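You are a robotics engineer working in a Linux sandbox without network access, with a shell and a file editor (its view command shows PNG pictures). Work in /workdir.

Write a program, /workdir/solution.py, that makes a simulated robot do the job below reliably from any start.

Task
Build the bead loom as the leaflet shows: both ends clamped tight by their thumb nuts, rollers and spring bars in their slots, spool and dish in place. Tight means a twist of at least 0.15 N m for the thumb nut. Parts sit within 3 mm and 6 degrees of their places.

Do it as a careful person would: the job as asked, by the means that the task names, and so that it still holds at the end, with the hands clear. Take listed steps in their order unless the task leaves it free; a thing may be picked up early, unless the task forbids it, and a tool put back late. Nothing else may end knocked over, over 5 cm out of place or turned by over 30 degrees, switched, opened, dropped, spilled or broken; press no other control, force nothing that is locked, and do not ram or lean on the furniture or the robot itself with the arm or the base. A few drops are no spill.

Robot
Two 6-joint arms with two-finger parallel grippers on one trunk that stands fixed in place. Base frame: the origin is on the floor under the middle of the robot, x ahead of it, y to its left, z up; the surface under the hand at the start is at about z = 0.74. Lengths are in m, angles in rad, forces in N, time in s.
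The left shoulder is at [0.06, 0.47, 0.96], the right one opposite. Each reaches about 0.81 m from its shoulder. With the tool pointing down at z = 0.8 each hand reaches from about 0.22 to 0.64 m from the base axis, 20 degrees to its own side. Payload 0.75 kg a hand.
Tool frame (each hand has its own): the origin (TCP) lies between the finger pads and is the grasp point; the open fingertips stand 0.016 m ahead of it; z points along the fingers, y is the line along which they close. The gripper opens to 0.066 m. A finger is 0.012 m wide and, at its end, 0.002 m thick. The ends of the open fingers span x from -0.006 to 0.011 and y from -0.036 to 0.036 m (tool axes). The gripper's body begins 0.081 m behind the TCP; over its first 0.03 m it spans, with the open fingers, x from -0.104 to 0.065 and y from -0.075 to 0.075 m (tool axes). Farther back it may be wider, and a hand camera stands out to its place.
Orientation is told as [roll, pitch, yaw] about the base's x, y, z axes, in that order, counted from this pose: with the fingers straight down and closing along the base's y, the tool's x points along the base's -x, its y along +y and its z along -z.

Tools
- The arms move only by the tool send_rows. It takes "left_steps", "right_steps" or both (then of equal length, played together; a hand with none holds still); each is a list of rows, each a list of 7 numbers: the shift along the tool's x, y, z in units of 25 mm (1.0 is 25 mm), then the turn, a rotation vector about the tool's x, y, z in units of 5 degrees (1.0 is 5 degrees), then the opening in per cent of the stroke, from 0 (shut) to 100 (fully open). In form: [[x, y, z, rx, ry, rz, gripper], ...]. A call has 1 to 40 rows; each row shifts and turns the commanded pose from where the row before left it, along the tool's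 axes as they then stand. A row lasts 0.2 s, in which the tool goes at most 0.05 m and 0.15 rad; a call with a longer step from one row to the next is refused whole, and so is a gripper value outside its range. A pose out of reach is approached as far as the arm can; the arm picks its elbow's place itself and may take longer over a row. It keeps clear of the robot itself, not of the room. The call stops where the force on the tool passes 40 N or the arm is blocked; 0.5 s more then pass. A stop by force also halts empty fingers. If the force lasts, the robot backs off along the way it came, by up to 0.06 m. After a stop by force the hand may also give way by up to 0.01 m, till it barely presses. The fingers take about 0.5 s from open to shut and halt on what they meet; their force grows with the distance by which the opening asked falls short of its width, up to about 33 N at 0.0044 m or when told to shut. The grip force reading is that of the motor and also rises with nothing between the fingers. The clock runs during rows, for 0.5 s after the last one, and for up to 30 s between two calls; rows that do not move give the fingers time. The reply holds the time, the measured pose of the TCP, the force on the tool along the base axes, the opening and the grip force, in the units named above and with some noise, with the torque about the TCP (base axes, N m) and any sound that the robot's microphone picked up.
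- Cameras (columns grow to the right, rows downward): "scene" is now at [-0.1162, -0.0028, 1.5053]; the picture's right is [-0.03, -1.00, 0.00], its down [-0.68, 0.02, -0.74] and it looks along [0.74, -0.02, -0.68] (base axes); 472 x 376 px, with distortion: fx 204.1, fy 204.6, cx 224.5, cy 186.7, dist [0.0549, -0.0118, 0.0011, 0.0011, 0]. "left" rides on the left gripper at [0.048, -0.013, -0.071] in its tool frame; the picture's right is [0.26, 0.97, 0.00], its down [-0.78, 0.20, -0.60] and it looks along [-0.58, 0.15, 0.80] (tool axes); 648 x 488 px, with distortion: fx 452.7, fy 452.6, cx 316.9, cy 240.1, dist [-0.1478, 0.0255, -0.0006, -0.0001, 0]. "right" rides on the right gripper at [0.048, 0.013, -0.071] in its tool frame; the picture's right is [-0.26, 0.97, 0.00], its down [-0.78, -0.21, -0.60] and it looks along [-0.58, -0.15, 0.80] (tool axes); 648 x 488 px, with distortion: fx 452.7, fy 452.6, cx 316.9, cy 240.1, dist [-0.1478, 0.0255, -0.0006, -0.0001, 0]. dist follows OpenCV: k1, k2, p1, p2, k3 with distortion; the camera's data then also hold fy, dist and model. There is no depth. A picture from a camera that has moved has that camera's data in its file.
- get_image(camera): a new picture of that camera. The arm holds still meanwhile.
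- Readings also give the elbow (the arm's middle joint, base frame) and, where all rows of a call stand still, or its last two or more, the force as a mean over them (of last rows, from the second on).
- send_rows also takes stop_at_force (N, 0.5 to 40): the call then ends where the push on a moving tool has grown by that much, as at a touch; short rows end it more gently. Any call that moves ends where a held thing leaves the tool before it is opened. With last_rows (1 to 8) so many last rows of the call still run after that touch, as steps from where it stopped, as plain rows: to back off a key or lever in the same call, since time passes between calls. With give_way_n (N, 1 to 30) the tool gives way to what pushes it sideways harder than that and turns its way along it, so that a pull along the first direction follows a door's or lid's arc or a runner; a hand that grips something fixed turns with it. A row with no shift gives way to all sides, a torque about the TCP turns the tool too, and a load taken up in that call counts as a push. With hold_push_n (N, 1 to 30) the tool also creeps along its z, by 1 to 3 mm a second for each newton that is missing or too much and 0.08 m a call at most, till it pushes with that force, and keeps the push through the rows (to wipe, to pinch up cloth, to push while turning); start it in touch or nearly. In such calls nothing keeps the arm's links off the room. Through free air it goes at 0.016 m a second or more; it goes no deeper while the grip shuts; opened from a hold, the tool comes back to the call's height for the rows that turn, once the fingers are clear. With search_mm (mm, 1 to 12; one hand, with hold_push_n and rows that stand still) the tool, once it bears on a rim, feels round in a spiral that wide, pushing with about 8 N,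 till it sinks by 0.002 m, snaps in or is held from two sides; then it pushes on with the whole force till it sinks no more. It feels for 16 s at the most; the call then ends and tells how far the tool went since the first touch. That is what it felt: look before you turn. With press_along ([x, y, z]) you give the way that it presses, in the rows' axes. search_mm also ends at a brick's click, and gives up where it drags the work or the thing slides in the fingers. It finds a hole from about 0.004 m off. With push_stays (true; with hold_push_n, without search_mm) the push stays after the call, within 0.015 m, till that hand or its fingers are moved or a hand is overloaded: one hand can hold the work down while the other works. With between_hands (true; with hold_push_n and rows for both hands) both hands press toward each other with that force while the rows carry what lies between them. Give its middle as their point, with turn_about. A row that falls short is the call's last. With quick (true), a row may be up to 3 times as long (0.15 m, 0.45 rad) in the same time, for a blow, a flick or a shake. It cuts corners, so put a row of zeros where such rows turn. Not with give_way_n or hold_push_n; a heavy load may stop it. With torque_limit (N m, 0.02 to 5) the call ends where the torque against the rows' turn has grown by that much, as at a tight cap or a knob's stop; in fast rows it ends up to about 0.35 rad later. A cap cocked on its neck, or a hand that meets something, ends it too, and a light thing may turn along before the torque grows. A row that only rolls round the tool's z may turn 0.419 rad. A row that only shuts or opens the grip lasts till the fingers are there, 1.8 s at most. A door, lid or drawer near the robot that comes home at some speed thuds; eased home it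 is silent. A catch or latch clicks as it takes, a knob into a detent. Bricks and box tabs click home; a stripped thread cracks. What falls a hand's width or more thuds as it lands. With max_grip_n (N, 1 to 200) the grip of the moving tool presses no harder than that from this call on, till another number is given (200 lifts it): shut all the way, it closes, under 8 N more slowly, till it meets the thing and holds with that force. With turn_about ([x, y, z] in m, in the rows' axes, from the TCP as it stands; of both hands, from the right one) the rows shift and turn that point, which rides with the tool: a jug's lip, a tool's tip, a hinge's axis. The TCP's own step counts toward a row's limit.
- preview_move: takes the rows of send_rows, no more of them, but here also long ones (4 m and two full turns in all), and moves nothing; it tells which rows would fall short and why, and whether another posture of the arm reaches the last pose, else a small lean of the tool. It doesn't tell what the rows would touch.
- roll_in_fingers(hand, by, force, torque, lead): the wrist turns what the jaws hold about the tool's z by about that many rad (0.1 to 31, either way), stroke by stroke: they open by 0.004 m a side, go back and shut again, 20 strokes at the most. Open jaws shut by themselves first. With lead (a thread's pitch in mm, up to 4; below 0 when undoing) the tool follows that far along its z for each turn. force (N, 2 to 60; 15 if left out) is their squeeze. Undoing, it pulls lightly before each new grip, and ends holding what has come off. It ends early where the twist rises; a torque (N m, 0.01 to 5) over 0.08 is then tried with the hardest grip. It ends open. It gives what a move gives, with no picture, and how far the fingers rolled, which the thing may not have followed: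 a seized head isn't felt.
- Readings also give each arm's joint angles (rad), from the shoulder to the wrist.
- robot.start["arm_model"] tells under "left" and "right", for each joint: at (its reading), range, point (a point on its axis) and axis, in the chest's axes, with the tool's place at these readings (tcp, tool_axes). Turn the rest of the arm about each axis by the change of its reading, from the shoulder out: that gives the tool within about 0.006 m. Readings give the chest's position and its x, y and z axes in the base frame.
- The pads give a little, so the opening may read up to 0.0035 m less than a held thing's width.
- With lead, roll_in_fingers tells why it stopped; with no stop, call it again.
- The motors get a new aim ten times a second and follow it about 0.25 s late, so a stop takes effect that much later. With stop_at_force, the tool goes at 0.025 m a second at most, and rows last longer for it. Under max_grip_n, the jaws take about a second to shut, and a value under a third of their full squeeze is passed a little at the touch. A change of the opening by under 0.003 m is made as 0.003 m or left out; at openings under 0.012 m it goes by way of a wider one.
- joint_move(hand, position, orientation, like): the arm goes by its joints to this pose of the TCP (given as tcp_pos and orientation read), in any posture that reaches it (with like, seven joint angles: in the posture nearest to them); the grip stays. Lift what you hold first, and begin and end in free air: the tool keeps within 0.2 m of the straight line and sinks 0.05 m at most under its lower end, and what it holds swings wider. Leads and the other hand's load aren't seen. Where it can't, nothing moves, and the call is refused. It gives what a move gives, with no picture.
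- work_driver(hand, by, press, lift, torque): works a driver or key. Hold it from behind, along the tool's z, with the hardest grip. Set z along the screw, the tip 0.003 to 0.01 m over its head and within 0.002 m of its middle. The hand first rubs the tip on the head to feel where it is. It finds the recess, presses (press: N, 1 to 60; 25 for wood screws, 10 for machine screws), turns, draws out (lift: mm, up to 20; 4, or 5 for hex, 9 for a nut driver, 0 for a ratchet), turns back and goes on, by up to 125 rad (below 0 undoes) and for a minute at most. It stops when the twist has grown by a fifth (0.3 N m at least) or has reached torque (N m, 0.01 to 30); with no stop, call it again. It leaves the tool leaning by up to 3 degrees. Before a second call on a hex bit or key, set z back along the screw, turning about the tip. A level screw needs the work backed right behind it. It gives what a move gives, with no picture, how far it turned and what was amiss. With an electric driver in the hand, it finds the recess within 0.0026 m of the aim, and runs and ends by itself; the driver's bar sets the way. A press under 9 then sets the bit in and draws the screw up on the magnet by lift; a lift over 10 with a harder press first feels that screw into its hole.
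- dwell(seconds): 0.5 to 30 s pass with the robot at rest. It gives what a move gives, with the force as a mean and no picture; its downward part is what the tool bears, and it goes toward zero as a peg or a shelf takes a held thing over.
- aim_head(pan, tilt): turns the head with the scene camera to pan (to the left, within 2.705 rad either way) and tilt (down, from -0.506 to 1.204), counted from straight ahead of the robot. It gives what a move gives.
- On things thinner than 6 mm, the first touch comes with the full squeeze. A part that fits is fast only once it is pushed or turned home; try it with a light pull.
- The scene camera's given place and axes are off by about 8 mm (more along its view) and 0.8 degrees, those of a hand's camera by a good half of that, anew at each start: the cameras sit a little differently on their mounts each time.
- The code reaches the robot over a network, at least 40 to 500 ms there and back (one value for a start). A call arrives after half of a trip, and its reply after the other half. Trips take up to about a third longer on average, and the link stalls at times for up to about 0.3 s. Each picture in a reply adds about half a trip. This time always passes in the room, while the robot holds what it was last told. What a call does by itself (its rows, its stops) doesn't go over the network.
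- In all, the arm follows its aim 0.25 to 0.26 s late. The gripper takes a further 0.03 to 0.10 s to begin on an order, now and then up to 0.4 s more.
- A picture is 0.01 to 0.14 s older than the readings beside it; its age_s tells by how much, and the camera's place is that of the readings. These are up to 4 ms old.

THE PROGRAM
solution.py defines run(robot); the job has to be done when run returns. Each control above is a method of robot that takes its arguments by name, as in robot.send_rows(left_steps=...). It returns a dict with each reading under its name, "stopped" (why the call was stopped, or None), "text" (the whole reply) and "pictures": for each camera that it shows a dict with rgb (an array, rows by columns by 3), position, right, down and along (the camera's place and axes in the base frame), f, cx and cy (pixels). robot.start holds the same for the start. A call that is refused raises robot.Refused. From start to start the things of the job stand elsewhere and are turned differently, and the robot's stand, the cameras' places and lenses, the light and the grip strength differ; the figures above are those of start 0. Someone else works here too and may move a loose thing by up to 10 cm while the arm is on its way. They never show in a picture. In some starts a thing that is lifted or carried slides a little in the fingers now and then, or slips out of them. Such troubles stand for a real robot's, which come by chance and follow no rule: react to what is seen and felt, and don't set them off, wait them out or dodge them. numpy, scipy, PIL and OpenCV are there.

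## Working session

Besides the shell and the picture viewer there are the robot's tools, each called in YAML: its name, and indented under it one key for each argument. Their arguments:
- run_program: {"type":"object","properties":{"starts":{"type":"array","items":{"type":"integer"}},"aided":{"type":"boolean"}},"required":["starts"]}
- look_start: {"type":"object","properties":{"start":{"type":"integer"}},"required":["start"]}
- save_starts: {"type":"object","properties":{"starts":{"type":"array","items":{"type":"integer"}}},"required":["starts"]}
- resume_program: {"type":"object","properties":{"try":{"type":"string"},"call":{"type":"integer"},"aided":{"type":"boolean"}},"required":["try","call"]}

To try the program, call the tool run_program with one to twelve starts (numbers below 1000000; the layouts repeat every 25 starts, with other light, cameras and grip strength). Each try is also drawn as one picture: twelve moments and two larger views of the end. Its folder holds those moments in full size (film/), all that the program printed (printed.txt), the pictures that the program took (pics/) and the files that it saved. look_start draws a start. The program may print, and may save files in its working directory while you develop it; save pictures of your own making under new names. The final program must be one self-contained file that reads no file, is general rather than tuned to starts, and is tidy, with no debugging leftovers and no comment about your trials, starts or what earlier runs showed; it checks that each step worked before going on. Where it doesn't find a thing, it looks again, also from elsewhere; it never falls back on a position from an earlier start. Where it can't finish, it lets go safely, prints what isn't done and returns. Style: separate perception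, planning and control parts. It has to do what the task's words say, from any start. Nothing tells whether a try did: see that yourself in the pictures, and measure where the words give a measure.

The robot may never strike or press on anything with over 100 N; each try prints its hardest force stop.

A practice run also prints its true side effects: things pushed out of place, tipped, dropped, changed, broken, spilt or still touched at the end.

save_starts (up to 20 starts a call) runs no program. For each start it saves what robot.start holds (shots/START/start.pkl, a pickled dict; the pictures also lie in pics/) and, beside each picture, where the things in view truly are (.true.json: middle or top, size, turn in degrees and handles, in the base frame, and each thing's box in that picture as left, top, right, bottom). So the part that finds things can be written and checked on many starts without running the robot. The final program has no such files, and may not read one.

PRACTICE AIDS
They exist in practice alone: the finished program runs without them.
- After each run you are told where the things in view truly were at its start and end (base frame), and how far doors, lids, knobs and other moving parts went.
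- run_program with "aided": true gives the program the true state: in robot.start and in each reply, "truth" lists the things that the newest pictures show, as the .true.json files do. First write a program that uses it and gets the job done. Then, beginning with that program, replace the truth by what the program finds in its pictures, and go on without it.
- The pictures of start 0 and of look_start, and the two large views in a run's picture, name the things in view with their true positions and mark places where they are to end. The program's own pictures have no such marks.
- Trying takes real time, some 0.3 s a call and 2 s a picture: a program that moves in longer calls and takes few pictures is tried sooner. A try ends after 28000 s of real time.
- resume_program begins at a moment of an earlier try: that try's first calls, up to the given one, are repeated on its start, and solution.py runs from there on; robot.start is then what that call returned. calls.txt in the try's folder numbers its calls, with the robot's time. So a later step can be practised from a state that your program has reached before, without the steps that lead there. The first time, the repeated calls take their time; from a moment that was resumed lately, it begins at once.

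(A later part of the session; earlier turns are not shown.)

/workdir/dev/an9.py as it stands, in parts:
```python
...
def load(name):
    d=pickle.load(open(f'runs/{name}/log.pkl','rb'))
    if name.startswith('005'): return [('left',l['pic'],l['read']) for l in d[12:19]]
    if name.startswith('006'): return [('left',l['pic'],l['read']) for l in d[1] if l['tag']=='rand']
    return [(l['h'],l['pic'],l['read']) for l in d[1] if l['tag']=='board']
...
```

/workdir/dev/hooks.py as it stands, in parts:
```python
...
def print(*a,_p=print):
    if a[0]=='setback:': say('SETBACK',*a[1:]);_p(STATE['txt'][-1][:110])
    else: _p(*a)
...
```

```bash
cd /workdir; cat > /tmp/b.py <<'EOF'
import pickle,sys,numpy as np
np.set_printoptions(precision=1,suppress=True,linewidth=200)
L=pickle.load(open(f'/workdir/runs/{sys.argv[1]}/log.pkl','rb'))[0]
for e in L:
    if e['tag']=='go' and int(sys.argv[2])<=e['n']<=int(sys.argv[3]):
        j=e['goal'];reach=.3059*np.sin(j[1])+.3*np.sin(j[1]+j[2])
        sag=np.array([0,-36*reach,-9,0,0,0]);fr=np.array([2.8,4.5+18*reach,6,2.8,2.8,2.8])
        print(e['n'],e['hand'][0],'head',''.join('+0-'[int(1-h)] for h in e['heading']),'bias',(e['aim']-j)*1e3-sag-e['heading']*fr,'err',(e['q']-j)*1e3,'lead',(e['aim']-e['q'])*1e3)
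EOF
python /tmp/b.py 024_start6 354 445
```

```text
355 r head --+-++ bias [  2.3   0.9 -11.4  -3.6   3.4  -1.5] err [  1.4   0.5 -11.8  -4.1  -5.9  -2. ] lead [ -1.9 -19.1  -2.7  -2.3  12.    3.3]
356 l head -+-++- bias [ 5.7 -2.1  1.  -2.5  3.   3.1] err [-0.7  0.9 -2.9 -1.7  9.3  0.4] lead [  3.6  -8.6 -11.    1.9  -3.5  -0.1]
358 l head +-++-+ bias [ 5.4 -1.3  3.3 -1.7 -3.7  5.8] err [ 4.7  6.3 -5.6 -0.4  3.7  7.4] lead [  3.6 -42.1   5.9   1.5 -10.3   1.2]
359 l head -+++-- bias [ 6.  -2.5  6.1 -1.5 -5.6  2.9] err [ 4.5  4.  -4.2 -0.5 -0.1  4.2] lead [ -1.2 -12.    7.3   1.8  -8.3  -4.1]
360 l head --++-- bias [ 3.8 -4.5  8.2 -1.3 -5.6  0.8] err [ 3.1  4.1  1.9  0.5 -1.5  4.1] lead [ -2.1 -43.1   3.3   1.   -6.9  -6.1]
361 l head --++-- bias [ 2.2 -6.5  8.2 -1.3 -5.6 -1.2] err [ 3.3 -4.  11.9 -0.3 -8.2  4.5] lead [ -3.9 -37.   -6.7   1.8  -0.2  -8.6]
362 l head -+-+-- bias [ 0.6 -4.5  2.5 -1.3 -5.5 -3.5] err [  0.4  -6.1   7.9   0.7 -11.1  -1.6] lead [ -2.6  -4.  -20.4   0.8   2.8  -4.7]
363 l head -+-+-+ bias [ 0.5 -1.5 -1.5 -1.4  4.7  2.1] err [ 0.1 -3.1  0.6  0.6 -1.8  0.9] lead [ -2.4  -3.9 -17.1   0.9   3.8   4. ]
372 l head +0+0-- bias [ 3.7  4.2  0.3 -0.8 -0.7 -2.7] err [ 1.3  3.5 -4.7  0.2  0.7  1. ] lead [  5.2 -19.3   2.   -1.   -4.2  -6.5]
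379 l head +-+-0- bias [ 4.2 -6.4  8.2 -0.5 -4.1 -3.2] err [ 0.4  4.  -6.8 -1.7 -1.3 -2.7] lead [  6.5 -44.9  11.9  -1.5  -2.8  -3.3]
380 l head +-++0+ bias [ 4.2 -8.4 11.6  0.9 -4.1  1.6] err [ 0.2  4.  -6.9  2.2  2.9  1.6] lead [  6.7 -46.9  15.5   1.5  -7.    2.8]
387 l head +0+0-- bias [  5.9 -12.6  22.5   0.6  -9.2  -1.9] err [ 1.9 -2.  -3.   3.6  2.  -4.5] lead [  6.8 -30.7  22.5  -3.  -14.   -0.1]
388 l head -0+--+ bias [  4.  -12.6  24.    0.4 -10.2   0.8] err [ 2.4 -0.9 -5.3 -2.8  4.   0.3] lead [ -1.1 -31.9  26.3   0.4 -17.    3.4]
395 l head +000+- bias [  6.1 -15.4  23.7   0.2 -16.2   0.4] err [  1.2   1.9 -10.1   0.9   3.3  -1.8] lead [  7.7 -37.4  24.8  -0.6 -16.8  -0.6]
396 l head +0+0-+ bias [  6.1 -15.4  36.1   0.2 -17.9   0.7] err [ 5.4  1.8  1.8 -3.2 -3.   3.1] lead [  3.5 -37.4  31.3   3.5 -17.7   0.4]
397 l head -0+++- bias [  4.  -15.4  36.1  -0.4 -17.9   1.3] err [-0.2  2.1  2.5  0.8 -0.1 -4. ] lead [  1.4 -37.6  30.6   1.7 -15.    2.6]
404 l head ++--+- bias [  3.9 -14.9  24.5   2.4 -22.3   3.3] err [  1.7   3.1 -36.2   0.9  12.    6.2] lead [  5.  -23.6  45.7  -1.3 -31.5  -5.7]
405 l head -++--- bias [  2.5 -14.9  45.9   1.9 -20.8   0.2] err [  2.2  -4.8 -20.6   1.3  -1.4  -0.9] lead [ -2.5 -15.8  63.5  -2.2 -22.2  -1.7]
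406 l head -++--- bias [  1.4 -16.5  53.4   1.3 -20.8   0.2] err [  2.7 -11.6  -7.4   0.5 -12.7  -1.6] lead [ -4.1 -10.5  57.8  -2.  -10.9  -1. ]
409 l head +--0+- bias [  2.6 -21.3  36.5   1.  -28.2   0.7] err [ -2.7  23.  -42.   -0.4  10.7  -1. ] lead [  8.1 -79.3  63.4   1.3 -36.   -1.1]
410 l head -+-0+- bias [ -0.4  -8.5  44.    1.1 -33.5   1.2] err [ -5.4  36.1 -34.6   0.1   1.2   5.7] lead [  2.2 -50.4  63.5   1.  -31.9  -7.3]
414 l head 0--0+0 bias [  3.1 -28.8  51.5   0.6 -34.1  -0.4] err [ -0.4   6.  -44.7  -0.6  13.6   0.9] lead [  3.5 -70.6  81.1   1.3 -44.9  -1.3]
416 l head +-+0-- bias [  4.  -31.8  61.6  -0.5 -20.   -1.7] err [  6.2 -35.2  76.2  -0.7 -26.7  -0.9] lead [  0.5 -32.  -17.6   0.2   3.9  -3.5]
418 l head +++0-+ bias [  0.9 -16.   54.1  -0.9 -12.5  -0.8] err [  4.5 -15.4  56.4  -1.6 -14.8  -1.3] lead [-0.9 -6.2 -5.4  0.7 -0.5  3.2]
419 l head -+-+-+ bias [ 2.3 -8.5 59.  -0.1 -5.1 -0.2] err [  4.1 -15.9  52.9  -0.7   1.    3.2] lead [-4.6  1.7 -9.   3.5 -8.9 -0.6]
420 l head -+-+-- bias [ 0.3 -1.  51.5  0.3 -5.2 -1.2] err [  2.7 -16.7  54.2   2.5  -5.1   1.7] lead [ -5.2  10.1 -17.8   0.6  -3.   -5.7]
421 l head -+--+- bias [ -1.1   6.5  44.    0.6 -40.9  -2.1] err [  0.2  15.2  32.1  -2.3 -29.8  -3.8] lead [ -4.1 -14.3  -3.2   0.1  -8.3  -1. ]
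422 l head -+-+++ bias [ -1.3  -8.5  36.5  -1.  -33.4  -1.8] err [ -0.4   0.5  26.1  -1.4 -28.6  -2.6] lead [ -3.6 -14.6  -4.6   3.3  -2.    3.6]
423 l head -+-+++ bias [ -1.3  -1.   29.   -0.2 -25.9  -0.5] err [ -0.7  -1.2  21.1  -0.4 -22.5   3.6] lead [-3.4 -5.4 -7.2  3.  -0.5 -1.3]
424 l head -+-++- bias [ -1.3  -0.4  21.5  -0.  -18.4  -0.2] err [ -0.8   3.5  11.7  -0.  -14.9   3.7] lead [-3.3 -9.5 -5.3  2.8 -0.7 -6.6]
425 l head -+-++- bias [ -1.3  -0.4  15.6  -0.  -10.9  -2. ] err [ -1.1   4.9   8.9   0.3 -11.5   3.4] lead [ -3.1 -10.9  -8.3   2.5   3.4  -8.1]
431 l head 0--0+0 bias [  1.9 -24.3  11.1   3.9  -5.2  -2.1] err [  1.3  -3.4 -11.3   4.8  -6.4  -1.5] lead [  0.7 -55.7   7.4  -0.9   4.   -0.7]
433 l head -+-++- bias [-1.2 -2.2 16.8 -0.  -2.  -3.7] err [-3.1 -8.  27.  -0.8 -3.4 -2.9] lead [ -0.9   0.1 -25.2   3.6   4.2  -3.6]
435 l head +-++-+ bias [ -1.4 -22.7  46.6   0.3  -3.   -2.3] err [  1.2 -23.2  56.7   2.  -12.   -4. ] lead [  0.2 -34.1 -13.1   1.    6.2   4.5]
436 l head ++---+ bias [-1.7  1.9  9.3  1.7  3.  -0.3] err [ 1.7  1.9 12.9  2.5  1.2  0.4] lead [ -0.6  -5.5 -18.7  -3.6  -1.1   2.1]
437 l head -+---+ bias [ 0.4  1.9  2.8  0.5  2.4 -0.3] err [ 1.1  5.6  4.1 -2.2 -1.2  5.8] lead [ -3.6  -9.2 -16.3  -0.1   0.7  -3.3]
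438 l head ---+-- bias [ -0.2 -15.2   0.8  -0.6   2.4  -2.2] err [ 0.5 -7.  -5.1 -1.5 -0.9  4.3] lead [ -3.5 -42.8  -9.2   3.7   0.5  -9.3]
439 l head -+++-- bias [-0.4  0.9 39.1  0.1  2.9 -4.4] err [-2.1 -4.2 26.7  1.8 -1.8 -6.9] lead [-1.1 -0.4  9.4  1.1  1.9 -0.2]
440 l head ++---+ bias [-2.   3.   3.3  1.6  3.8 -0.5] err [-2.4  5.3  1.3  2.1  4.8 -4.9] lead [  3.2  -7.8 -13.   -3.3  -3.8   7.2]
441 l head +----+ bias [ -0.8 -11.7   2.7   0.5   1.4   1.9] err [-1.6 -0.9 -9.5 -1.8  3.  -1.5] lead [  3.5 -45.4  -2.8  -0.5  -4.4   6.3]
442 l head +-++-+ bias [ -0.  -11.7  31.6  -0.8  -0.1   2.7] err [-1.6 -9.7 33.5  2.5 -7.6 -1.4] lead [  4.4 -36.6  -4.9  -0.5   4.7   6.9]
```

```bash
cd /workdir; python /tmp/b.py 024_start14 0 470 | awk 'NR%7==0' | cut -c1-110
```

```text
13 l head +-++-+ bias [ 0.8  2.7 -2.2  0.7  1.6  2.2] err [ 2.1  6.8 -6.5 -5.8  5.   4. ] lead [  1.5 -36.2   
27 l head ++--+- bias [ -1.8   4.2 -11.6  -2.7   3.4  -8.3] err [ 3.8  0.5 -0.6  6.8 -0.3 -1.3] lead [ -2.8  -
40 r head -+-++- bias [-0.1 -1.9 -2.1  8.3 -1.1 -5.9] err [-1.2  1.2  1.2  0.7 -5.5 -0.5] lead [ -1.7  -7.2 -1
54 r head ++---+ bias [ 0.5 -0.7 -4.5 -1.5 -3.   2.9] err [-5.2  3.2 -9.8  4.7 -1.5 -7.4] lead [ 8.5 -6.7 -9.7
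62 r head ++-+-+ bias [ 2.1 -0.6 -0.4  0.6  5.9  3.7] err [ 2.7 -2.9 -4.6  2.9  0.3  1.4] lead [  2.3  -2.5 -1
71 r head -++--- bias [ 0.3  1.6 -1.6 -0.4 -1.1 -0.7] err [-0.9 -9.1  4.2  1.   1.5  2.3] lead [-1.6  5.6 -8.8
82 r head -+-+-+ bias [ -0.1   9.2 -12.4   1.9   5.3   1.2] err [-1.5  5.1 -3.   1.7 -0.2 -2.6] lead [ -1.4  -
90 r head +-+++- bias [ 21.3   0.2  -6.7   1.4  10.  -25.4] err [-15.1  -1.7   1.6  -4.    1.2  42.6] lead [ 3
97 r head -+++-+ bias [ 0.6  2.8 -6.5  6.2  6.4  2.7] err [  0.3   0.1  -4.    9.1   1.  -11.5] lead [-2.5 -1.
109 l head ++-+-+ bias [ -3.7   5.7 -10.6   2.6  -3.5   1.7] err [-5.8  5.7 -5.9  2.6 -8.2  2. ] lead [  4.9  
117 l head -+-+++ bias [ 1.2  1.4 -5.   0.5  7.3  0.3] err [ 0.2 -3.3  7.2  4.3 -2.5 -1.3] lead [ -1.8  -0.2 -
126 l head -++--+ bias [ 2.4  1.  -3.5  0.6  4.  -1.8] err [ 0.6 -1.1  4.4  4.2  4.2 -1.2] lead [ -0.9  -3.  -
137 r head -+---- bias [-0.1  0.  -4.7  1.7  1.1  0.3] err [-3.5  1.8 -5.5  5.4  0.3 -9.3] lead [  0.6  -4.7 -
146 r head -+++-- bias [ 1.6  5.  -0.2 -1.1  5.3  5. ] err [-3.5 -0.  16.9  0.2 -4.4 -0.2] lead [  2.4  -0.1 -
157 r head ++---+ bias [-0.4  3.6 -5.9 -1.7  5.7  2.4] err [ 0.5 -1.6  8.6 -6.3 -3.1  4.6] lead [  1.8   0.3 -
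199 r head +--0+- bias [  2.1   9.  -22.7   2.   15.3   4.8] err [-4.5 -5.8 14.7  0.2 -5.8 -2.8] lead [  9.4 -
208 r head +++--+ bias [ 8.7  4.1  1.  -9.9  5.1 19.3] err [ 0.1  2.6  6.6 -0.9  3.4  2.5] lead [ 11.4  -2.7  
217 r head ++++-- bias [ 5.6  7.7 -7.   0.3  5.4 10. ] err [ -1.1  -5.4  24.2   9.3 -10.6  -4.9] lead [  9.5  
227 r head 0-+0-- bias [  8.3   3.  -20.6 -15.7  17.8  10.7] err [ 1.3 -4.2  3.3 -6.3  4.6 -1.3] lead [  7.  -
236 l head ++++-+ bias [-3.9  3.2  0.3 -2.6 -1.8 -1.9] err [-0.4  2.6  2.9 -2.9 -2.3  1. ] lead [-0.8 -4.6 -5.
263 l head ++-++- bias [  0.9  -5.3   9.3  -1.4 -10.7  -0.9] err [-2.2  5.1 -9.3  3.4 -2.4 -3.9] lead [  5.9 -
285 l head 0--0+- bias [  1.8 -18.9  35.8  -2.1 -22.4   0.1] err [ -2.8  13.2 -23.4   1.8   6.6   1.1] lead [ 
294 l head ++---+ bias [  9.6 -16.   33.7   0.6 -19.6   3.4] err [-1.7  3.7 -5.3  1.4  3.2 -5.3] lead [ 14.1 -
304 l head -+++-- bias [  0.5 -30.9  56.7  -1.9 -27.2  -7.5] err [ 2.1 -3.9 -5.5 -4.6  9.9  6.5] lead [ -4.4 -
314 l head ++---- bias [ 10.5 -34.1  43.2   1.2 -31.7  -6.1] err [  6.2 -10.7  -6.9   0.5  -6.  -16. ] lead [ 
322 l head ++-+-+ bias [  7.7 -25.1  49.2   2.  -28.    7. ] err [-1.5  2.7 -6.1  5.6  1.3  0.6] lead [ 12.  -
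332 l head +++--+ bias [  8.5 -29.3  56.8  -0.2 -27.7  13.1] err [  0.5 -14.7  -1.1  -0.1   8.9  -1.3] lead [ 
339 l head +++--+ bias [  8.3 -30.   54.7   1.  -25.8  10. ] err [-1.1  1.  -8.1  3.8 13.7 -2.1] lead [ 12.2 -
350 l head ++-++- bias [  9.5 -22.1  49.1  -3.4 -24.2   3.9] err [ 0.8 -1.9  3.3  3.  -5.1 -9.2] lead [ 11.5 -
359 l head --++-- bias [  7.7 -29.7  53.2  -1.8 -20.1   8.6] err [  6.2  10.6 -14.7  -2.4  12.   13.1] lead [ 
369 l head --+++- bias [  3.3 -39.2  68.3  -0.6 -28.7   0.3] err [ 6.7  0.8 -1.5 -2.9  5.4  6.4] lead [ -6.2 -
378 l head -+-+-- bias [  5.5 -28.1  53.4   0.6 -27.1   3.3] err [-0.9 -3.9  7.6 -1.7 -5.  -2.5] lead [  3.6 -
388 l head -++--+ bias [  5.2 -30.3  61.6   0.4 -28.7   5.5] err [-0.7  0.9  2.   0.4 -1.4  0.3] lead [  3.1 -
399 r head ++--++ bias [  9.8   2.9 -17.   -7.6   9.6  20.4] err [-1.   2.5 -8.1  6.3  4.9 -2.3] lead [ 13.6  
408 r head -+--++ bias [ 9.1 -0.8 -4.8 -5.5  3.5 13.2] err [  2.8 -19.2  34.2   4.7 -16.5  -7. ] lead [  3.5  
416 r head ++-+-- bias [  6.2  12.8 -24.8  -8.7   9.5  25.4] err [-0.2 -9.7  4.9 -2.1 -1.1  4.5] lead [  9.2  
427 r head +-++-- bias [ 8.3  3.8 -8.4 -6.6  3.4 15.1] err [  0.5   4.7 -17.3  -1.4  13.2   1. ] lead [ 10.6 -
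436 r head -+-+-- bias [ 9.6  4.1  1.1 -3.8  6.2 14.6] err [ -2.1 -11.2  36.8   1.8  -9.8  -0.1] lead [  8.9  
446 r head --+0-- bias [  8.8   0.7 -10.4  -5.1  22.3  14.2] err [-0.1 -8.1  8.7 -2.5  8.1  0.9] lead [  6.1 -
459 l head ---++- bias [  4.8 -23.3  35.2  -4.4 -13.9   7.3] err [ 2.4  1.8  1.2 -3.6 -2.5  7.3] lead [ -0.3 -
```

```bash
cd /workdir; awk '$1>=289 && $1<=455' runs/024_start13/log.txt | cut -c1-150
```

```text
289 664s   ratchet (1, 0.0327, 28) twist 0.32 w24.7 29.3 [319.76 161.58 792.48]
290 665s   grip 37.7 -> 37.7 0.0 [321.06 162.79 792.28]
291 667s   go l [325.38 164.67 853.05] err [ 2.34  1.02  1.31 -0.04 -0.12  0.59] F [0.0, -0.5, -4.4] w37.7
291 667s CONFIRM left nut[322.4 166.8 769.7]
292 668s   go l [307.19 186.79 875.22] err [-0.33 -0.31  1.56 -0.04 -0.12  0.41] F [4.9, -6.0, -2.9] w65.7
293 668s   fit 293 loom01  m0.35 e0.35 p0.67 s0.71 [ 0.72 -0.    0.11 -0.05  0.31 -4.87]
293 668s   fit 293 nut  m0.91 e0.91 p0.71 s0.99 [-0.66 -0.25 -2.35  1.24  0.47 -0.  ]
293 668s CHECKPOINT
293 668s CARRY_OUT left roller[622.1 311.5 756.2]->roller[307.4 245.6 789.6] cost 0.9 lean 8
293 668s TAKE left roller[622.1 311.5 756.2] 
294 673s   go l [585.39 320.35 837.95] err [-5.94 16.44 -2.19  0.5   0.29  0.51] F [-10.2, 2.2, 0.4] w65.7
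295 673s   fit 295 roller  m0.75 e0.75 p0.67 s0.76 [-2.38  0.67  0.89 -0.01 -0.4   0.56]
296 675s   go l [609.96 321.76 800.93] err [-9.26  9.61 -5.49  0.49  0.58 -0.22] F [-11.1, 3.6, 0.4] w24.7
297 676s   go l [614.72 324.89 782.15] err [-6.86 12.83 -7.44  0.28  1.11  0.49] F [-11.1, 3.5, 2.5] w24.7
298 677s   go l [613.92 323.18 781.22] err [-7.66 11.11 -8.37  0.4   1.51  0.73] F [-10.5, 3.0, 1.8] w24.7
299 678s   go l [613.03 318.12 780.93] err [-8.55  6.05 -8.66  0.46  1.5   0.17] F [-11.4, 4.0, 2.4] w24.7
300 679s   go l [619.9  315.13 765.55] err [-3.99  3.15 -7.65  0.07 -0.2   0.12] F [-11.5, 2.9, 2.7] w24.7
301 680s   go l [619.69 315.14 763.62] err [-4.89  3.18 -4.64  0.23  0.19 -0.49] F [-8.5, 2.3, 3.4] w24.7
302 681s   go l [619.69 315.15 763.38] err [-4.89  3.19 -4.88  0.35  0.7   0.15] F [-10.6, 4.0, 6.4] w24.6
303 682s   go l [619.79 314.97 763.37] err [-4.79  3.01 -4.89  0.26  0.82 -0.37] F [-7.0, 3.1, 5.7] w24.4
304 683s   grip 0.0 -> 14.6 29.0 [619.59 313.55 763.47]
304 683s LIFT left roller[619.8 312.1 756.9]
305 685s   go l [620.32 310.82 808.92] err [ 0.73 -2.74 15.45 -0.33 -0.9  -0.29] F [1.7, 0.2, -5.0] w14.4
305 685s BRING left roller[307.4 245.6 789.6]
306 692s   go l [300.64 272.04 853.29] err [-6.17 -2.3   1.45 -0.65  0.18 -1.32] F [7.1, -0.4, -2.9] w14.3
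307 692s   fit 307 roller held m0.45 e0.54 p0.48 s0.96 [-1.81  0.12 -0.42 -0.1  -0.48 -0.77]
307 692s   fit 307 end  m0.77 e0.82 p0.81 s0.39 [ 0.57  0.11  0.96  0.01  0.18 -2.27]
308 695s   go l [328.76 238.21 846.87] err [ 17.83 -11.42   4.98  -1.34  -1.17   0.14] F [-3.6, 2.1, 2.6] w14.3
309 696s   go l [306.39 250.01 816.46] err [-4.55  0.39 -7.44  0.09  1.02 -0.42] F [0.5, 0.7, 3.2] w14.3
310 696s   fit 310 roller held m0.43 e0.55 p0.45 s0.96 [-0.3   0.13  0.49  0.01 -0.42  0.11]
310 696s INSERT left roller[309.6 245.9 790.2] 
311 698s   go l [309.74 250.58 815.2 ] err [-1.45  0.54 -1.99  0.17  0.05 -0.32] F [1.1, 0.2, 3.4] w14.3
312 699s   go l [303.89 247.03 818.63] err [-7.31 -3.01  1.44 -1.35  1.61 -1.08] F [3.3, -1.6, -5.3] w14.3
313 701s   go l [306.93 246.92 807.6 ] err [-4.26 -3.12 -2.04 -0.79  0.79 -0.37] F [-2.8, -2.2, 11.9] w12.7
314 702s   go l [308.98 242.35 800.63] err [-2.21 -7.69  2.04 -1.07  0.02 -0.66] F [-5.3, -2.7, 21.7] w11.1
315 704s   go l [309.81 240.17 797.88] err [-1.38 -9.87  6.19 -1.4  -0.04 -0.76] F [-8.2, -4.3, 27.7] w10.1
315 704s RELEASE left roller[308.2 235.9 793. ]
317 706s   grip 25.0 -> 25.0 0.7 [317.13 235.06 800.98]
318 708s   go l [315.02 263.55 839.  ] err [-3.88 -0.07  2.4  -1.63  0.99  0.24] F [5.2, -2.2, -4.8] w24.8
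318 708s CONFIRM left roller[309.6 245.9 790.2]
319 710s   go l [366.54 335.9  881.35] err [23.18  5.75 16.41 -0.72 -2.67  0.03] F [-1.3, -0.4, -2.9] w65.7
320 710s   fit 320 end  m0.80 e0.80 p0.83 s0.91 [ 1.35 -0.42  0.83 -0.07  0.11 -0.38]
320 710s   fit 320 roller  m0.61 e0.81 p0.42 s0.75 [ 0.43 -0.8  -0.35 -0.14  0.94 -0.84]
320 710s CHECKPOINT
320 710s CARRY_OUT left roller[618.9 234.9 756.3]->roller[352.4 -39.8 790.3] cost 1.7 lean 8
320 710s TAKE left roller[618.9 234.9 756.3] 
321 717s   go l [587.14 224.36 852.66] err [-1.04 -2.8  12.39 -0.43 -1.55  1.32] F [-10.2, 5.4, 0.6] w65.7
322 717s   fit 322 roller  m0.64 e0.67 p0.58 s0.76 [-1.58  2.74 -0.28 -0.   -0.12 -0.07]
323 719s   go l [620.49 250.7  815.21] err [ 3.64 13.   10.14  1.   -1.84  1.87] F [-14.2, 5.7, 0.0] w25.6
324 720s   go l [618.38 241.3  795.13] err [-0.83  3.69  6.89  0.77 -0.82  0.5 ] F [-13.2, 5.6, 1.8] w25.6
325 721s   go l [618.28 241.18 792.63] err [-0.94  3.57  4.39  0.77 -0.82  0.27] F [-12.1, 5.3, 2.6] w25.6
326 722s   go l [617.38 239.3  789.7 ] err [-1.83  1.69  1.46  0.3  -0.34 -0.08] F [-12.2, 4.8, 1.0] w25.6
327 723s   go l [616.47 244.09 770.15] err [-5.02  6.57 -1.89  0.66  0.97  0.17] F [-12.5, 5.8, 2.3] w25.6
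328 724s   go l [634.28 234.27 766.69] err [12.1  -3.22 -0.4  -1.66 -3.89 -0.2 ] F [-2.2, 2.0, 2.4] w25.6
329 725s   go l [620.54 238.26 763.74] err [-1.64  0.77 -3.35 -0.07  0.09  0.09] F [-13.1, 6.3, 3.0] w25.6
330 726s   go l [620.24 238.17 763.72] err [-1.94  0.68 -3.37 -0.    0.31  0.04] F [-14.3, 5.4, 2.6] w25.6
331 727s   grip 0.0 -> 14.6 28.8 [619.84 237.65 763.71]
331 727s LIFT left roller[617.4 237.7 755.7]
332 729s   go l [625.66 235.   824.2 ] err [ 5.82 -2.66 30.49 -1.04 -2.59  0.26] F [2.2, -1.3, -4.9] w14.6
332 729s BRING left roller[352.4 -39.8 790.3]
333 735s   go l [357.21 -60.22 860.97] err [  2.36 -20.76   5.71  -4.29  -2.16   1.25] F [-7.2, 13.1, -0.5] w14.6
334 735s   fit 334 roller held m0.55 e0.55 p0.64 s0.92 [-1.98 -0.01 -0.29  0.02 -1.24  0.13]
334 735s   fit 334 end  m0.72 e0.72 p0.98 s0.57 [-0.85  1.35  1.37 -0.04 -0.24 -0.54]
335 738s   go l [343.18 -33.66 817.02] err [ -8.5    4.76 -27.66   2.2    1.15   0.09] F [0.1, 0.8, 5.7] w14.6
336 740s   go l [357.73 -61.94 857.75] err [  6.06 -23.52  31.06  -5.63  -2.79  -0.06] F [2.0, -2.8, -3.7] w14.6
337 740s   fit 337 roller held m0.59 e0.59 p0.62 s0.96 [-0.36  0.15  0.53 -0.02 -3.68 -0.35]
337 740s INSERT left roller[350.9 -38.5 790.3] 
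338 742s   go l [342.1  -30.93 815.33] err [-9.68  7.63 -4.8   2.15  1.17 -0.54] F [8.4, -15.1, 15.9] w14.6
339 744s   go l [355.93 -50.38 821.82] err [  4.15 -11.83   1.7   -2.84  -1.27   1.65] F [-5.5, 10.9, 0.6] w14.6
340 747s   go l [345.49 -29.06 800.47] err [ -6.29   9.5  -12.35   2.4    1.35   0.43] F [7.1, -15.3, 10.7] w12.0
341 750s   go l [359.29 -45.89 796.92] err [ 7.51 -7.34  2.29 -1.73 -1.31  0.77] F [-10.2, 18.5, 2.4] w11.8
341 750s RELEASE left roller[358.6 -46.1 789.1]
343 753s   grip 25.0 -> 24.8 0.0 [358.08 -44.82 794.7 ]
344 755s   go l [350.06 -51.84 863.55] err [-4.32 -7.84 20.06 -1.67 -0.97 -0.17] F [1.2, -2.9, -4.2] w24.8
344 755s CONFIRM left roller[350.9 -38.5 790.3]
345 756s   go l [304.49 -42.02 888.24] err [ -8.68   8.34 -12.76   3.05   1.58   1.24] F [7.1, -14.4, -1.2] w65.7
346 756s   fit 346 end  m0.30 e0.30 p0.75 s0.85 [ 6.29 -1.52  0.86  0.24 -0.28  1.45]
346 756s   fit 346 roller  m0.26 e0.38 p0.37 s0.82 [-0.08 -7.66 -5.11 -0.08  0.53  0.95]
347 760s   go l [357.03   7.55 923.88] err [ 1.51  0.39 -6.34  0.35 -0.11 -1.29] F [7.7, -8.1, -1.6] w65.7
348 760s   fit 348 end  m0.46 e0.46 p0.68 s0.86 [ 5.62  0.85  0.62 -0.4   0.01  1.18]
348 760s   fit 348 roller  m0.25 e0.50 p0.23 s0.79 [ 5.22  0.87  1.91  0.05 -0.3   0.83]
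349 767s   go l [331.55 -28.42 890.69] err [  8.49 -21.22  11.98  -2.36  -1.29   0.9 ] F [-4.2, 10.0, 0.6] w65.7
350 767s   fit 350 end  m0.37 e0.37 p0.81 s0.55 [ 5.53  0.79  0.64 -0.38  1.12  1.48]
350 767s   fit 350 roller  m0.19 e0.33 p0.27 s1.00 [ 0.84  2.56 21.8   0.2  -1.56  1.81]
351 770s   go l [267.46 -33.86 947.45] err [-6.36 -7.18  9.35 -2.01 -0.18  2.65] F [-2.4, 14.8, -2.5] w65.7
352 770s   fit 352 end  m0.37 e0.37 p0.79 s0.80 [ 5.91  1.76  0.4   0.14 -0.26  1.34]
352 770s   fit 352 roller  m0.36 e0.50 p0.39 s1.00 [ 1.06 -2.24 19.1   0.58 -4.31  0.07]
353 775s   go l [381.    12.59 887.73] err [ 0.45  0.4  -4.41  0.59 -0.14 -0.75] F [9.6, -10.0, -1.5] w65.7
354 775s   fit 354 end  m0.26 e0.26 p0.73 s0.73 [ 7.47  0.92 -0.5   0.1   0.17  1.18]
354 775s   fit 354 roller  m0.22 e0.33 p0.34 s0.80 [ 0.88 -1.17  7.61  0.04 -0.1  -5.91]
354 775s   fit 346 roller  m0.60 e0.64 p0.56 s0.84 [  9.97  -6.22 -13.57   0.56  -3.87   1.34]
354 775s   fit 348 roller  m0.55 e0.69 p0.47 s0.49 [ 16.77 -15.36 -41.63  -0.91   7.05  -0.52]
354 775s   fit 350 roller  m0.41 e0.63 p0.34 s0.88 [ 7.33 -6.28 -6.68 -2.68 -8.5   4.58]
354 775s   fit 352 roller  m0.47 e0.58 p0.46 s0.81 [  7.33  -9.81 -17.4  -10.65  16.27  -2.78]
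354 775s   fit 354 roller  m0.46 e0.61 p0.42 s0.68 [  2.84 -13.27 -17.73   1.6   12.93  -6.55]
354 775s SETBACK the roller isn't in its place
354 775s RECOVER
356 782s   grip 66.0 -> 65.7 0.0 [385.2    7.57 899.05]
357 782s   go l [385.3    7.47 899.05] err [ 0.1 -0.1  0.  -0.   0.   0. ] F [-3.8, 4.7, 0.3] w65.7
358 783s joint_move {'hand': 'left'} stopped: None 
358 783s CHECKPOINT
358 783s CARRY_OUT right roller[358.1 -45.5 789.9]->roller[350.9 -38.5 790.3] cost 1.4 lean 8
358 783s TAKE right roller[358.1 -45.5 789.9] 
359 790s   go l [ 329.26  383.44 1008.26] err [9.26 3.44 8.26 0.81 1.44 0.28] F [5.9, -2.3, 1.5] w65.7
360 793s   go r [328.08 -74.77 866.12] err [-2.54 -0.61  1.66  0.17 -0.02  0.18] F [-4.3, -5.0, 0.8] w65.9
361 793s   fit 361 roller  m0.52 e0.63 p0.48 s0.89 [-1.33 -0.11  0.76  0.1  -0.66 -0.24]
362 796s   go r [359.24 -60.73 843.56] err [ 0.66  0.03  5.8   0.49 -0.38 -0.33] F [-3.3, -5.2, 3.7] w25.0
363 797s   go r [358.44 -55.56 822.33] err [-1.7  -0.3   0.57  0.23 -0.17 -0.01] F [-4.2, -5.8, 1.6] w25.0
364 798s   go r [361.74 -50.53 805.86] err [ 0.08 -0.6  -0.36  0.29 -0.07 -0.09] F [-4.7, -6.0, 2.6] w25.0
365 799s   go r [362.55 -47.56 800.56] err [ 0.43  0.75 -0.94 -0.27  0.25  0.03] F [-5.4, -6.6, 1.7] w25.0
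366 800s   grip 0.0 -> 14.6 28.6 [363.64 -47.78 800.68]
366 800s LIFT right roller[356.8 -45.6 790.7]
367 801s   go r [363.21 -48.86 828.37] err [-0.43 -1.08 -2.31 -0.2   0.03  0.07] F [0.0, 0.6, -6.7] w14.6
367 801s BRING right roller[350.9 -38.5 790.3]
368 805s   go r [356.48  12.26 862.81] err [-1.04  1.56  5.16  0.27 -0.23 -0.15] F [-1.1, -0.3, 2.2] w14.6
369 805s   fit 369 roller held m0.62 e0.62 p0.61 s0.76 [-0.89  0.    0.21 -0.06 -1.43 -0.54]
369 805s   fit 369 end  m0.81 e0.81 p0.88 s0.59 [ 6.9  -7.11  0.97 -0.04 -0.19  1.32]
370 809s   go r [365.69 -47.48 844.59] err [ 0.9  -1.21 -2.59 -0.42  0.29 -0.06] F [-0.1, -0.7, 2.8] w14.6
371 810s   go r [366.64 -45.99 829.92] err [ 1.85  0.27  0.73 -0.11  0.03  0.13] F [1.2, 1.4, 3.4] w14.6
372 810s   fit 372 roller held m0.61 e0.65 p0.57 s0.78 [-0.09 -0.04  0.18  0.   -0.14  0.03]
372 810s INSERT right roller[358.8 -45.5 789.9] 
373 811s   go r [365.82 -46.74 822.82] err [ 1.12 -0.48  0.48  0.01 -0.1   0.06] F [0.7, 0.9, 2.5] w14.6
374 812s   go r [364.41 -46.53 821.91] err [-0.29 -0.27 -0.44 -0.05 -0.11  0.22] F [1.1, 0.5, 3.1] w14.6
375 813s   go r [363.68 -46.68 812.98] err [-1.02 -0.42  0.07 -0.08 -0.01  0.19] F [-0.2, 0.4, 2.3] w14.6
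376 814s   go r [363.84 -46.03 804.26] err [-0.86  0.23  0.28 -0.09 -0.02  0.11] F [0.2, -0.7, 3.5] w14.6
377 815s   go r [364.31 -45.78 800.28] err [-0.39  0.48  3.44  0.09 -0.12  0.16] F [-2.4, -3.8, 14.7] w14.6
377 815s RELEASE right roller[358.4 -45.  789.8]
379 818s   grip 25.0 -> 24.6 0.0 [364.16 -45.96 800.44]
380 819s   go r [360.28 -57.08 842.41] err [ 0.02 -3.75 -1.14 -0.28  0.21  0.03] F [3.0, 3.9, -3.8] w24.6
380 819s CONFIRM right roller[358.8 -45.5 789.9]
381 821s   go r [317.35 -64.73 892.86] err [-0.57  0.29  0.21  0.32 -0.07  0.09] F [4.6, 8.6, -2.4] w66.0
382 821s   fit 382 end  m0.81 e0.81 p0.94 s0.84 [ 0.01 -0.09  0.75 -0.04 -0.28 -0.01]
382 821s   fit 382 roller  m0.83 e0.84 p0.61 s0.78 [ 0.74  0.1  -1.39  0.29 -1.86 -0.28]
382 821s CHECKPOINT
382 821s CARRY_OUT left bar[622.2 273.1 755.4]->bar[318.7 207.6 815.5] cost 0.7 lean 8
382 821s TAKE left bar[622.2 273.1 755.4] 
383 825s   go r [ 323.34 -377.25 1000.97] err [ 3.34  2.75  0.97  0.19 -0.6  -0.22] F [6.3, 1.9, -0.5] w66.0
384 829s   go l [622.72 269.94 840.98] err [28.68  4.32  5.67 -0.7  -2.64  1.03] F [-12.9, 4.3, 0.8] w65.7
385 829s   fit 385 bar  m0.60 e0.60 p0.62 s0.49 [-0.65  4.05 -0.45  0.    0.02 -0.02]
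386 831s   go l [645.37 274.43 809.54] err [23.88 -2.74  8.87 -1.3  -3.13 -0.41] F [-13.8, 5.1, 1.5] w19.8
387 832s   go l [637.71 283.45 792.59] err [13.86  6.34  8.75 -0.51 -1.67  0.94] F [-2.6, 0.7, 0.8] w19.8
388 834s   go l [635.33 281.08 788.88] err [11.47  3.98  5.05 -0.45 -1.56  0.77] F [10.3, -3.7, -0.8] w19.8
389 834s   go l [631.15 278.32 785.24] err [ 7.29  1.21  1.41 -0.2  -1.05 -0.4 ] F [13.5, -4.1, -2.4] w19.8
390 836s   go l [628.54 278.13 763.52] err [ 2.86  1.07 -7.35  0.24  0.19  0.1 ] F [-7.3, 3.7, 10.6] w19.6
391 837s   go l [628.94 275.8  763.67] err [ 2.57 -1.24 -2.25 -0.13 -0.37  0.16] F [11.7, -4.5, -4.5] w19.8
392 838s   go l [620.07 278.4  763.97] err [-6.3   1.36 -1.95  0.79  1.99 -0.31] F [15.9, -5.8, -5.6] w19.8
393 839s   go l [626.35 279.53 764.59] err [-0.02  2.49 -1.32  0.13  0.42  0.31] F [0.4, -0.7, -3.0] w19.8
394 840s   grip 0.0 -> 10.7 28.8 [627.95 279.24 765.53]
394 840s LIFT left bar[621.5 277.2 754.6]
395 843s   go l [650.14 271.83 829.53] err [22.19 -7.41 34.   -1.49 -3.96  0.14] F [2.8, -0.3, -4.3] w10.7
395 843s BRING left bar[318.7 207.6 815.5]
396 847s   go l [325.88 203.   880.7 ] err [ 0.87 -5.55  4.25 -0.71 -0.61 -0.29] F [5.1, -5.6, -1.4] w10.7
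397 847s   fit 397 bar held m0.50 e0.50 p0.88 s0.96 [-4.25  0.32  0.94  0.05 -1.18  0.42]
397 847s   fit 397 end  m0.68 e0.76 p0.92 s0.32 [-0.55 -0.29  0.53 -0.04 -0.22  0.54]
398 849s   go l [318.1  208.27 854.8 ] err [ -2.32   0.95 -12.37   1.21   1.19   0.1 ] F [0.3, -0.2, 2.8] w10.7
399 850s   go l [318.65 208.36 840.25] err [-1.77  1.04 -8.92  0.98  1.16  0.  ] F [0.2, -1.4, 2.9] w10.7
400 850s   fit 400 bar held m0.52 e0.52 p0.84 s0.96 [-0.68  0.21  0.97  0.04 -1.47  0.38]
400 850s INSERT left bar[318.1 207.3 815.9] 
401 851s   go l [319.91 208.16 843.92] err [-0.08  1.11  0.91  0.21 -0.29 -0.02] F [4.5, -5.5, -3.7] w10.7
402 852s   go l [318.33 209.56 838.33] err [-1.65  2.52 -4.69  0.54  0.57 -0.17] F [-0.8, 1.6, 7.7] w10.7
403 854s   go l [319.48 207.46 826.28] err [-0.51  0.42 -3.04  0.55  0.52 -0.58] F [-0.9, 0.3, 12.1] w8.1
404 855s   go l [319.85 207.32 824.91] err [-0.14  0.28  0.4   0.32  0.09 -0.6 ] F [-2.8, 1.3, 15.8] w7.8
404 855s RELEASE left bar[318.  207.6 812.8]
406 858s   grip 19.8 -> 19.6 0.2 [332.91 196.19 836.54]
407 860s   go l [353.08 172.01 907.62] err [ 24.66 -24.33  31.54  -3.47  -3.24   0.18] F [0.8, -0.5, -5.0] w19.6
407 860s CONFIRM left bar[318.1 207.3 815.9]
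408 861s   go l [275.87 195.2  920.94] err [ 1.61 -1.64  0.11 -0.7  -0.47  0.16] F [3.9, -5.7, -0.1] w66.0
409 861s   fit 409 end  m0.83 e0.83 p0.91 s0.82 [-0.11  0.11  0.95  0.09 -0.3   0.05]
409 861s   fit 409 bar  m0.05 e0.19 p0.05 s0.84 [-0.1  -0.12 -0.46 -0.05  0.27 -0.  ]
410 864s   go l [376.52 195.38 975.42] err [21.14 -7.93 20.18 -2.06 -3.66 -0.1 ] F [-7.6, 4.6, -1.3] w66.0
411 864s   fit 411 end  m0.79 e0.79 p0.84 s0.85 [-0.29 -0.01  0.41  0.    0.    0.02]
411 864s   fit 411 bar  m0.06 e0.28 p0.00 s0.97 [ 0.98  0.74  3.18 -0.18  1.06  0.17]
412 867s   go l [324.3  241.78 902.72] err [-0.04 -0.11 -0.81  0.27  0.03 -0.19] F [7.3, -2.7, -2.0] w66.0
413 867s   fit 413 end  m0.83 e0.83 p0.78 s0.86 [ 0.04 -0.    0.88  0.26  0.1   0.02]
413 867s   fit 413 bar  m0.05 e0.24 p0.01 s0.55 [ -0.09  -0.6  -26.03   0.41  -2.45   2.21]
414 873s   go l [304.48 156.86 995.27] err [ 11.6  -18.01  20.38  -3.94  -2.22   0.5 ] F [-3.8, 7.4, -2.3] w66.0
415 873s   fit 415 end  m0.75 e0.75 p0.93 s0.86 [ 0.4   0.05  0.19 -0.24 -0.14 -0.01]
415 873s   fit 415 bar  m0.04 e0.22 p0.00 s0.86 [ 1.28 -0.05 -8.68 -0.43  2.44  0.48]
416 876s   go l [285.78 208.58 925.55] err [ 0.41 -0.2   0.65 -0.12  0.06 -0.16] F [4.1, -7.0, 0.2] w66.0
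417 876s   fit 417 end  m0.85 e0.85 p0.86 s0.88 [-0.09  0.02  0.49  0.19 -0.06  0.16]
417 876s   fit 417 bar  m0.06 e0.28 p0.01 s1.00 [-2.04  0.15  7.78  0.18 -1.04  0.04]
417 876s   fit 409 bar  m0.17 e0.31 p0.28 s0.85 [  6.41 -12.29  -2.07   1.04  -5.65 -25.49]
417 876s   fit 411 bar  m0.06 e0.27 p0.01 s0.92 [-2.19 -0.12  0.13 -2.72 13.24  1.67]
417 876s   fit 413 bar  m0.09 e0.17 p0.26 s0.92 [ 32.47   1.51  -7.8    3.58   8.27 -18.35]
417 876s   fit 415 bar  m0.13 e0.28 p0.20 s0.97 [ 25.16  -5.48  -5.9    0.    -1.37 -21.04]
417 876s   fit 417 bar  m0.15 e0.28 p0.25 s1.00 [ 25.66   4.48  11.64  -1.72   4.48 -29.92]
417 876s SETBACK the bar isn't in its place
417 876s RECOVER
419 881s   grip 66.0 -> 66.0 0.1 [290.42 196.78 936.71]
420 882s   go l [290.62 196.68 936.81] err [ 0.2  -0.1   0.1  -0.    0.    0.06] F [-1.1, 2.5, -2.2] w66.0
421 883s joint_move {'hand': 'left'} stopped: None 
421 883s CHECKPOINT
421 883s CARRY_OUT left bar[618.8 196.5 755.6]->bar[318.2 207.2 815.9] cost 1.2 lean 15
421 883s TAKE left bar[618.8 196.5 755.6] 
422 889s   go l [602.77 178.44 859.88] err [ 21.68 -10.95  28.39  -3.09  -4.09   0.24] F [-10.0, 5.7, 0.5] w66.0
423 889s   fit 423 bar  m0.60 e0.60 p0.81 s0.51 [ 0.71  9.63  0.4  -0.    0.03  2.31]
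424 891s   go l [636.76 196.83 827.8 ] err [19.77 -9.28 27.5  -1.75 -3.75  0.3 ] F [-13.5, 7.5, -0.4] w19.8
425 893s   go l [620.35 205.26 783.39] err [-1.04 -0.9  -0.48 -0.03  0.26  0.06] F [-1.7, 2.1, 1.8] w19.8
426 894s   go l [643.59 194.76 800.  ] err [ 18.95 -11.43  28.27  -2.14  -4.15  -0.  ] F [-14.6, 7.4, 1.6] w19.8
427 896s   go l [627.1  206.25 770.22] err [ 1.16  0.05  3.32  0.08 -0.43 -0.2 ] F [1.0, -0.3, 2.7] w19.8
428 897s   go l [623.52 207.53 765.64] err [-2.42  1.33 -1.26  0.26  0.48  0.07] F [-2.9, 0.4, 2.2] w19.8
429 898s   go l [643.79 196.16 790.35] err [ 17.86 -10.04  23.45  -2.02  -3.63  -0.19] F [-14.1, 6.9, 1.9] w19.8
430 900s   grip 0.0 -> 0.0 22.6 [644.1  196.38 791.04]
430 900s SETBACK the fingers missed the bar
430 900s RECOVER
432 902s   grip 10.0 -> 10.0 0.1 [648.96 194.44 799.04]
433 905s   go l [658.36 190.08 890.85] err [ 9.4  -4.36 20.85 -1.45 -2.9   0.25] F [1.9, -1.3, -4.6] w10.0
434 906s joint_move {'hand': 'left'} stopped: None 
434 906s CHECKPOINT
434 906s CARRY_OUT left bar[619.5 206.1 755.4]->bar[318.2 207.2 815.9] cost 1.1 lean 15
434 906s TAKE left bar[619.5 206.1 755.4] 
435 908s   go l [581.38 196.03 828.01] err [-0.74 -1.48 -3.29 -0.13  0.06  0.37] F [13.6, -8.1, -3.4] w66.0
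436 908s   fit 436 bar  m0.61 e0.61 p0.72 s0.82 [-0.98 -1.74  1.46  0.01 -0.63  0.06]
437 910s   go l [630.21 200.17 822.39] err [14.29 -4.2  20.69 -1.36 -2.55  0.36] F [-11.7, 6.5, 1.4] w20.2
438 912s   go l [620.95 203.56 786.93] err [ 0.63 -0.86  1.66 -0.43 -0.14  0.13] F [1.7, -1.4, 3.3] w20.2
439 913s   go l [640.22 197.53 792.2 ] err [16.55 -6.93 19.41 -1.58 -3.12 -0.01] F [-8.5, 4.1, 1.7] w20.2
440 914s   go l [627.19 204.94 771.53] err [ 2.23  0.47  3.57 -0.04 -0.54  0.23] F [1.9, -1.0, 2.2] w20.2
441 915s   go l [622.32 206.01 766.25] err [-2.64  1.54 -1.71  0.07  0.43  0.31] F [3.6, -1.0, 1.1] w20.2
442 916s   go l [634.76 198.97 781.98] err [ 9.8  -5.5  14.02 -1.25 -1.8  -0.02] F [-11.9, 5.9, 1.6] w20.2
443 918s   grip 0.0 -> 0.0 22.0 [636.65 198.39 784.81]
443 918s SETBACK the fingers missed the bar
443 918s RECOVER
445 921s   grip 10.0 -> 10.0 0.1 [641.41 195.06 792.42]
446 923s   go l [649.85 191.13 886.78] err [ 8.43 -3.93 16.78 -1.21 -2.09  0.34] F [2.9, -2.4, -4.9] w10.0
447 924s joint_move {'hand': 'left'} stopped: None 
447 924s CHECKPOINT
447 924s CARRY_OUT left bar[618.5 204.4 756.5]->bar[318.2 207.2 815.9] cost 1.0 lean 15
447 924s TAKE left bar[618.5 204.4 756.5] 
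448 926s   go l [582.97 194.96 836.  ] err [ 1.81 -0.77  3.64 -0.51 -0.8  -0.01] F [13.2, -7.9, -2.7] w65.7
449 926s   fit 449 bar  m0.64 e0.64 p0.69 s0.82 [-0.14  0.1   2.02  0.01 -0.72  0.3 ]
450 928s   go l [623.75 202.27 813.68] err [ 7.98 -2.19 11.37 -0.82 -1.52  0.03] F [-12.4, 7.1, 0.9] w19.9
451 929s   go l [628.2  199.04 798.68] err [ 8.04 -5.49 12.79 -0.98 -1.63 -0.02] F [-12.1, 6.1, 1.2] w19.9
452 930s   go l [623.13 203.15 787.47] err [ 2.96 -1.38  1.58 -0.15 -0.6  -0.21] F [2.4, -1.0, 3.0] w19.9
453 932s   go l [620.75 203.04 786.84] err [ 0.58 -1.49  0.95 -0.43 -0.25  0.  ] F [13.3, -7.2, -4.1] w19.9
454 933s   go l [628.5  200.1  783.93] err [ 4.97 -4.48 10.58 -1.04 -1.23  0.07] F [-13.9, 6.8, 2.2] w19.9
455 934s   go l [629.67 201.25 776.22] err [ 4.85 -3.36  7.7  -0.55 -1.4  -0.09] F [-2.5, 0.5, 2.8] w19.9
```

```bash
cd /workdir; cat dev/multi.py; cat dev/base.py; grep -n "nut held" runs/024_start13/log.txt | cut -c1-100
```

```text
"""multi.py TRY:no TRY:no ...: overlays from several runs"""
from show import *
ims=[];lab=[];sc=1
for a in sys.argv[1:]:
    if a[0]=='x': sc=float(a[1:]);continue
    t,ns=a.split(':');d,L=loadrun(t)
    for no in map(int,ns.split(',')):
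        E=[e for e in L if e['tag']=='fit' and e['no']==no];v=getview(d,no,E[0] if E else None);im=np.uint8(np.clip(cv2.resize(v.image,None,fx=sc,fy=sc,interpolation=cv2.INTER_CUBIC),0,255))
        for e in sorted(E,key=lambda e:e['merit']):
            if e['merit']>.45 or e['merit']==max(x['merit'] for x in E if x['kind']==e['kind']):
                v.camera=e['camera'];drawfit(v,SHAPES[e['kind']],e['frame'],im,sc,(0,255,0) if e['merit']>GOOD[e['kind']] else (255,0,0),fitter_of(v,e))
        ims.append(im);lab.append(f'{t}:{no}')
n=len(ims);cols=1 if n==1 else 2 if n<=4 else 3 if n<=9 else 4
montage(ims,cols,labels=lab,scale=min(1,2100/(cols*ims[0].shape[1])))
import numpy as np, cv2, pickle, time
from scipy.spatial.transform import Rotation as Rot
R0=np.diag([-1.,1,-1])
def rpy2R(o): return Rot.from_euler('xyz',o).as_matrix()@R0
def R2rpy(R): return Rot.from_matrix(R@R0.T).as_euler('xyz')
def show(r,h):
    return f"t={r['t']} p={r[h+'_tcp_pos']} o={r[h+'_orientation']} f={r[h+'_ft_force']} m={r[h+'_moment']} w={r[h+'_gripper_width']} gf={r[h+'_gripper_force']} q={r[h+'_joint angles']} stop={r['stopped']}"
class Arm:
    def __init__(s,robot,h):
        s.robot=robot;s.h=h;s.r=robot.start
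        s.p=np.array(s.r[h+'_tcp_pos']);s.R=rpy2R(s.r[h+'_orientation']);s.g=100*min(1,s.r[h+'_gripper_width']/0.066)
    def meas(s): return np.array(s.r[s.h+'_tcp_pos']),rpy2R(s.r[s.h+'_orientation'])
    def rows(s,p,R,g,v=0.03,w=0.12):
        rv=Rot.from_matrix(s.R.T@R).as_rotvec()
        n=int(max(1,np.ceil(np.linalg.norm(p-s.p)/v),np.ceil(np.linalg.norm(rv)/w)))
        out=[];Rc=s.R
        for i in range(n):
            d=Rc.T@(p-s.p)/n
            out.append([*(d/0.025),*(rv/n/np.radians(5)),g]);Rc=Rc@Rot.from_rotvec(rv/n).as_matrix()
        return [[float(x) for x in r] for r in out]
    def go(s,p,R=None,g=None,v=0.03,w=0.12,still=0,**kw):
        p=np.array(p,float);R=s.R if R is None else R;g=s.g if g is None else g
        rows=s.rows(p,R,g,v,w)+[[0,0,0,0,0,0,g]]*still
        for i in range(0,len(rows),40):
            s.r=s.robot.send_rows(**{s.h+'_steps':rows[i:i+40]},**kw)
        s.p=p;s.R=R;s.g=g
        print('go',s.h,np.round(p,4),np.round(R2rpy(R),3),'->',show(s.r,s.h),list(s.r['pictures']))
        return s.r
209:153 238s   fit 153 nut held m0.56 e0.56 p0.75 s0.97 [-1.23  0.02 -0.44 -0.52 -3.02  0.07]
213:156 240s   fit 156 nut held m0.70 e0.70 p0.88 s1.00 [-0.09 -0.06  0.33 -0.27  2.87  0.07]
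240:178 270s   fit 178 nut held m0.72 e0.72 p0.84 s1.00 [0.19 0.18 2.89 0.23 0.68 0.  ]
246:184 305s   fit 184 nut held m0.65 e0.65 p0.82 s1.00 [ 0.83 -1.31  1.77  0.53  0.46 -0.  ]
253:191 342s   fit 191 nut held m0.82 e0.82 p0.81 s1.00 [-0.17 -1.51 -0.58  0.88 -0.44 -0.  ]
260:198 367s   fit 198 nut held m0.83 e0.83 p0.83 s1.00 [-0.42 -1.53 -1.56  0.84 -0.04 -0.  ]
268:206 405s   fit 206 nut held m0.76 e0.76 p0.86 s1.00 [-0.37 -1.58 -2.33  0.7   0.63 -0.  ]
276:214 434s   fit 214 nut held m0.83 e0.83 p0.87 s1.00 [-0.34 -1.54 -3.24  0.89  0.35 -0.  ]
301:232 471s   fit 232 nut held m0.87 e0.87 p0.90 s1.00 [-0.8  -0.23  0.48 -0.02  0.43  0.02]
305:235 474s   fit 235 nut held m0.78 e0.78 p0.89 s1.00 [-0.09  0.    0.12 -0.04 -0.12  0.03]
330:255 499s   fit 255 nut held m0.79 e0.79 p0.87 s1.00 [ 0.49 -0.33  2.45  0.78  0.05 -0.  ]
336:261 534s   fit 261 nut held m0.82 e0.82 p0.81 s1.00 [-0.32 -2.08  0.93  0.6   0.1   0.  ]
343:268 570s   fit 268 nut held m0.82 e0.82 p0.84 s1.00 [-0.73 -3.01 -0.66  0.76 -0.04  0.  ]
352:277 608s   fit 277 nut held m0.80 e0.80 p0.87 s1.00 [ 0.34 -1.8  -2.53  0.51 -0.19 -0.  ]
359:284 644s   fit 284 nut held m0.79 e0.79 p0.85 s1.00 [-0.66 -3.03 -4.22  0.32 -0.14 -0.  ]
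```

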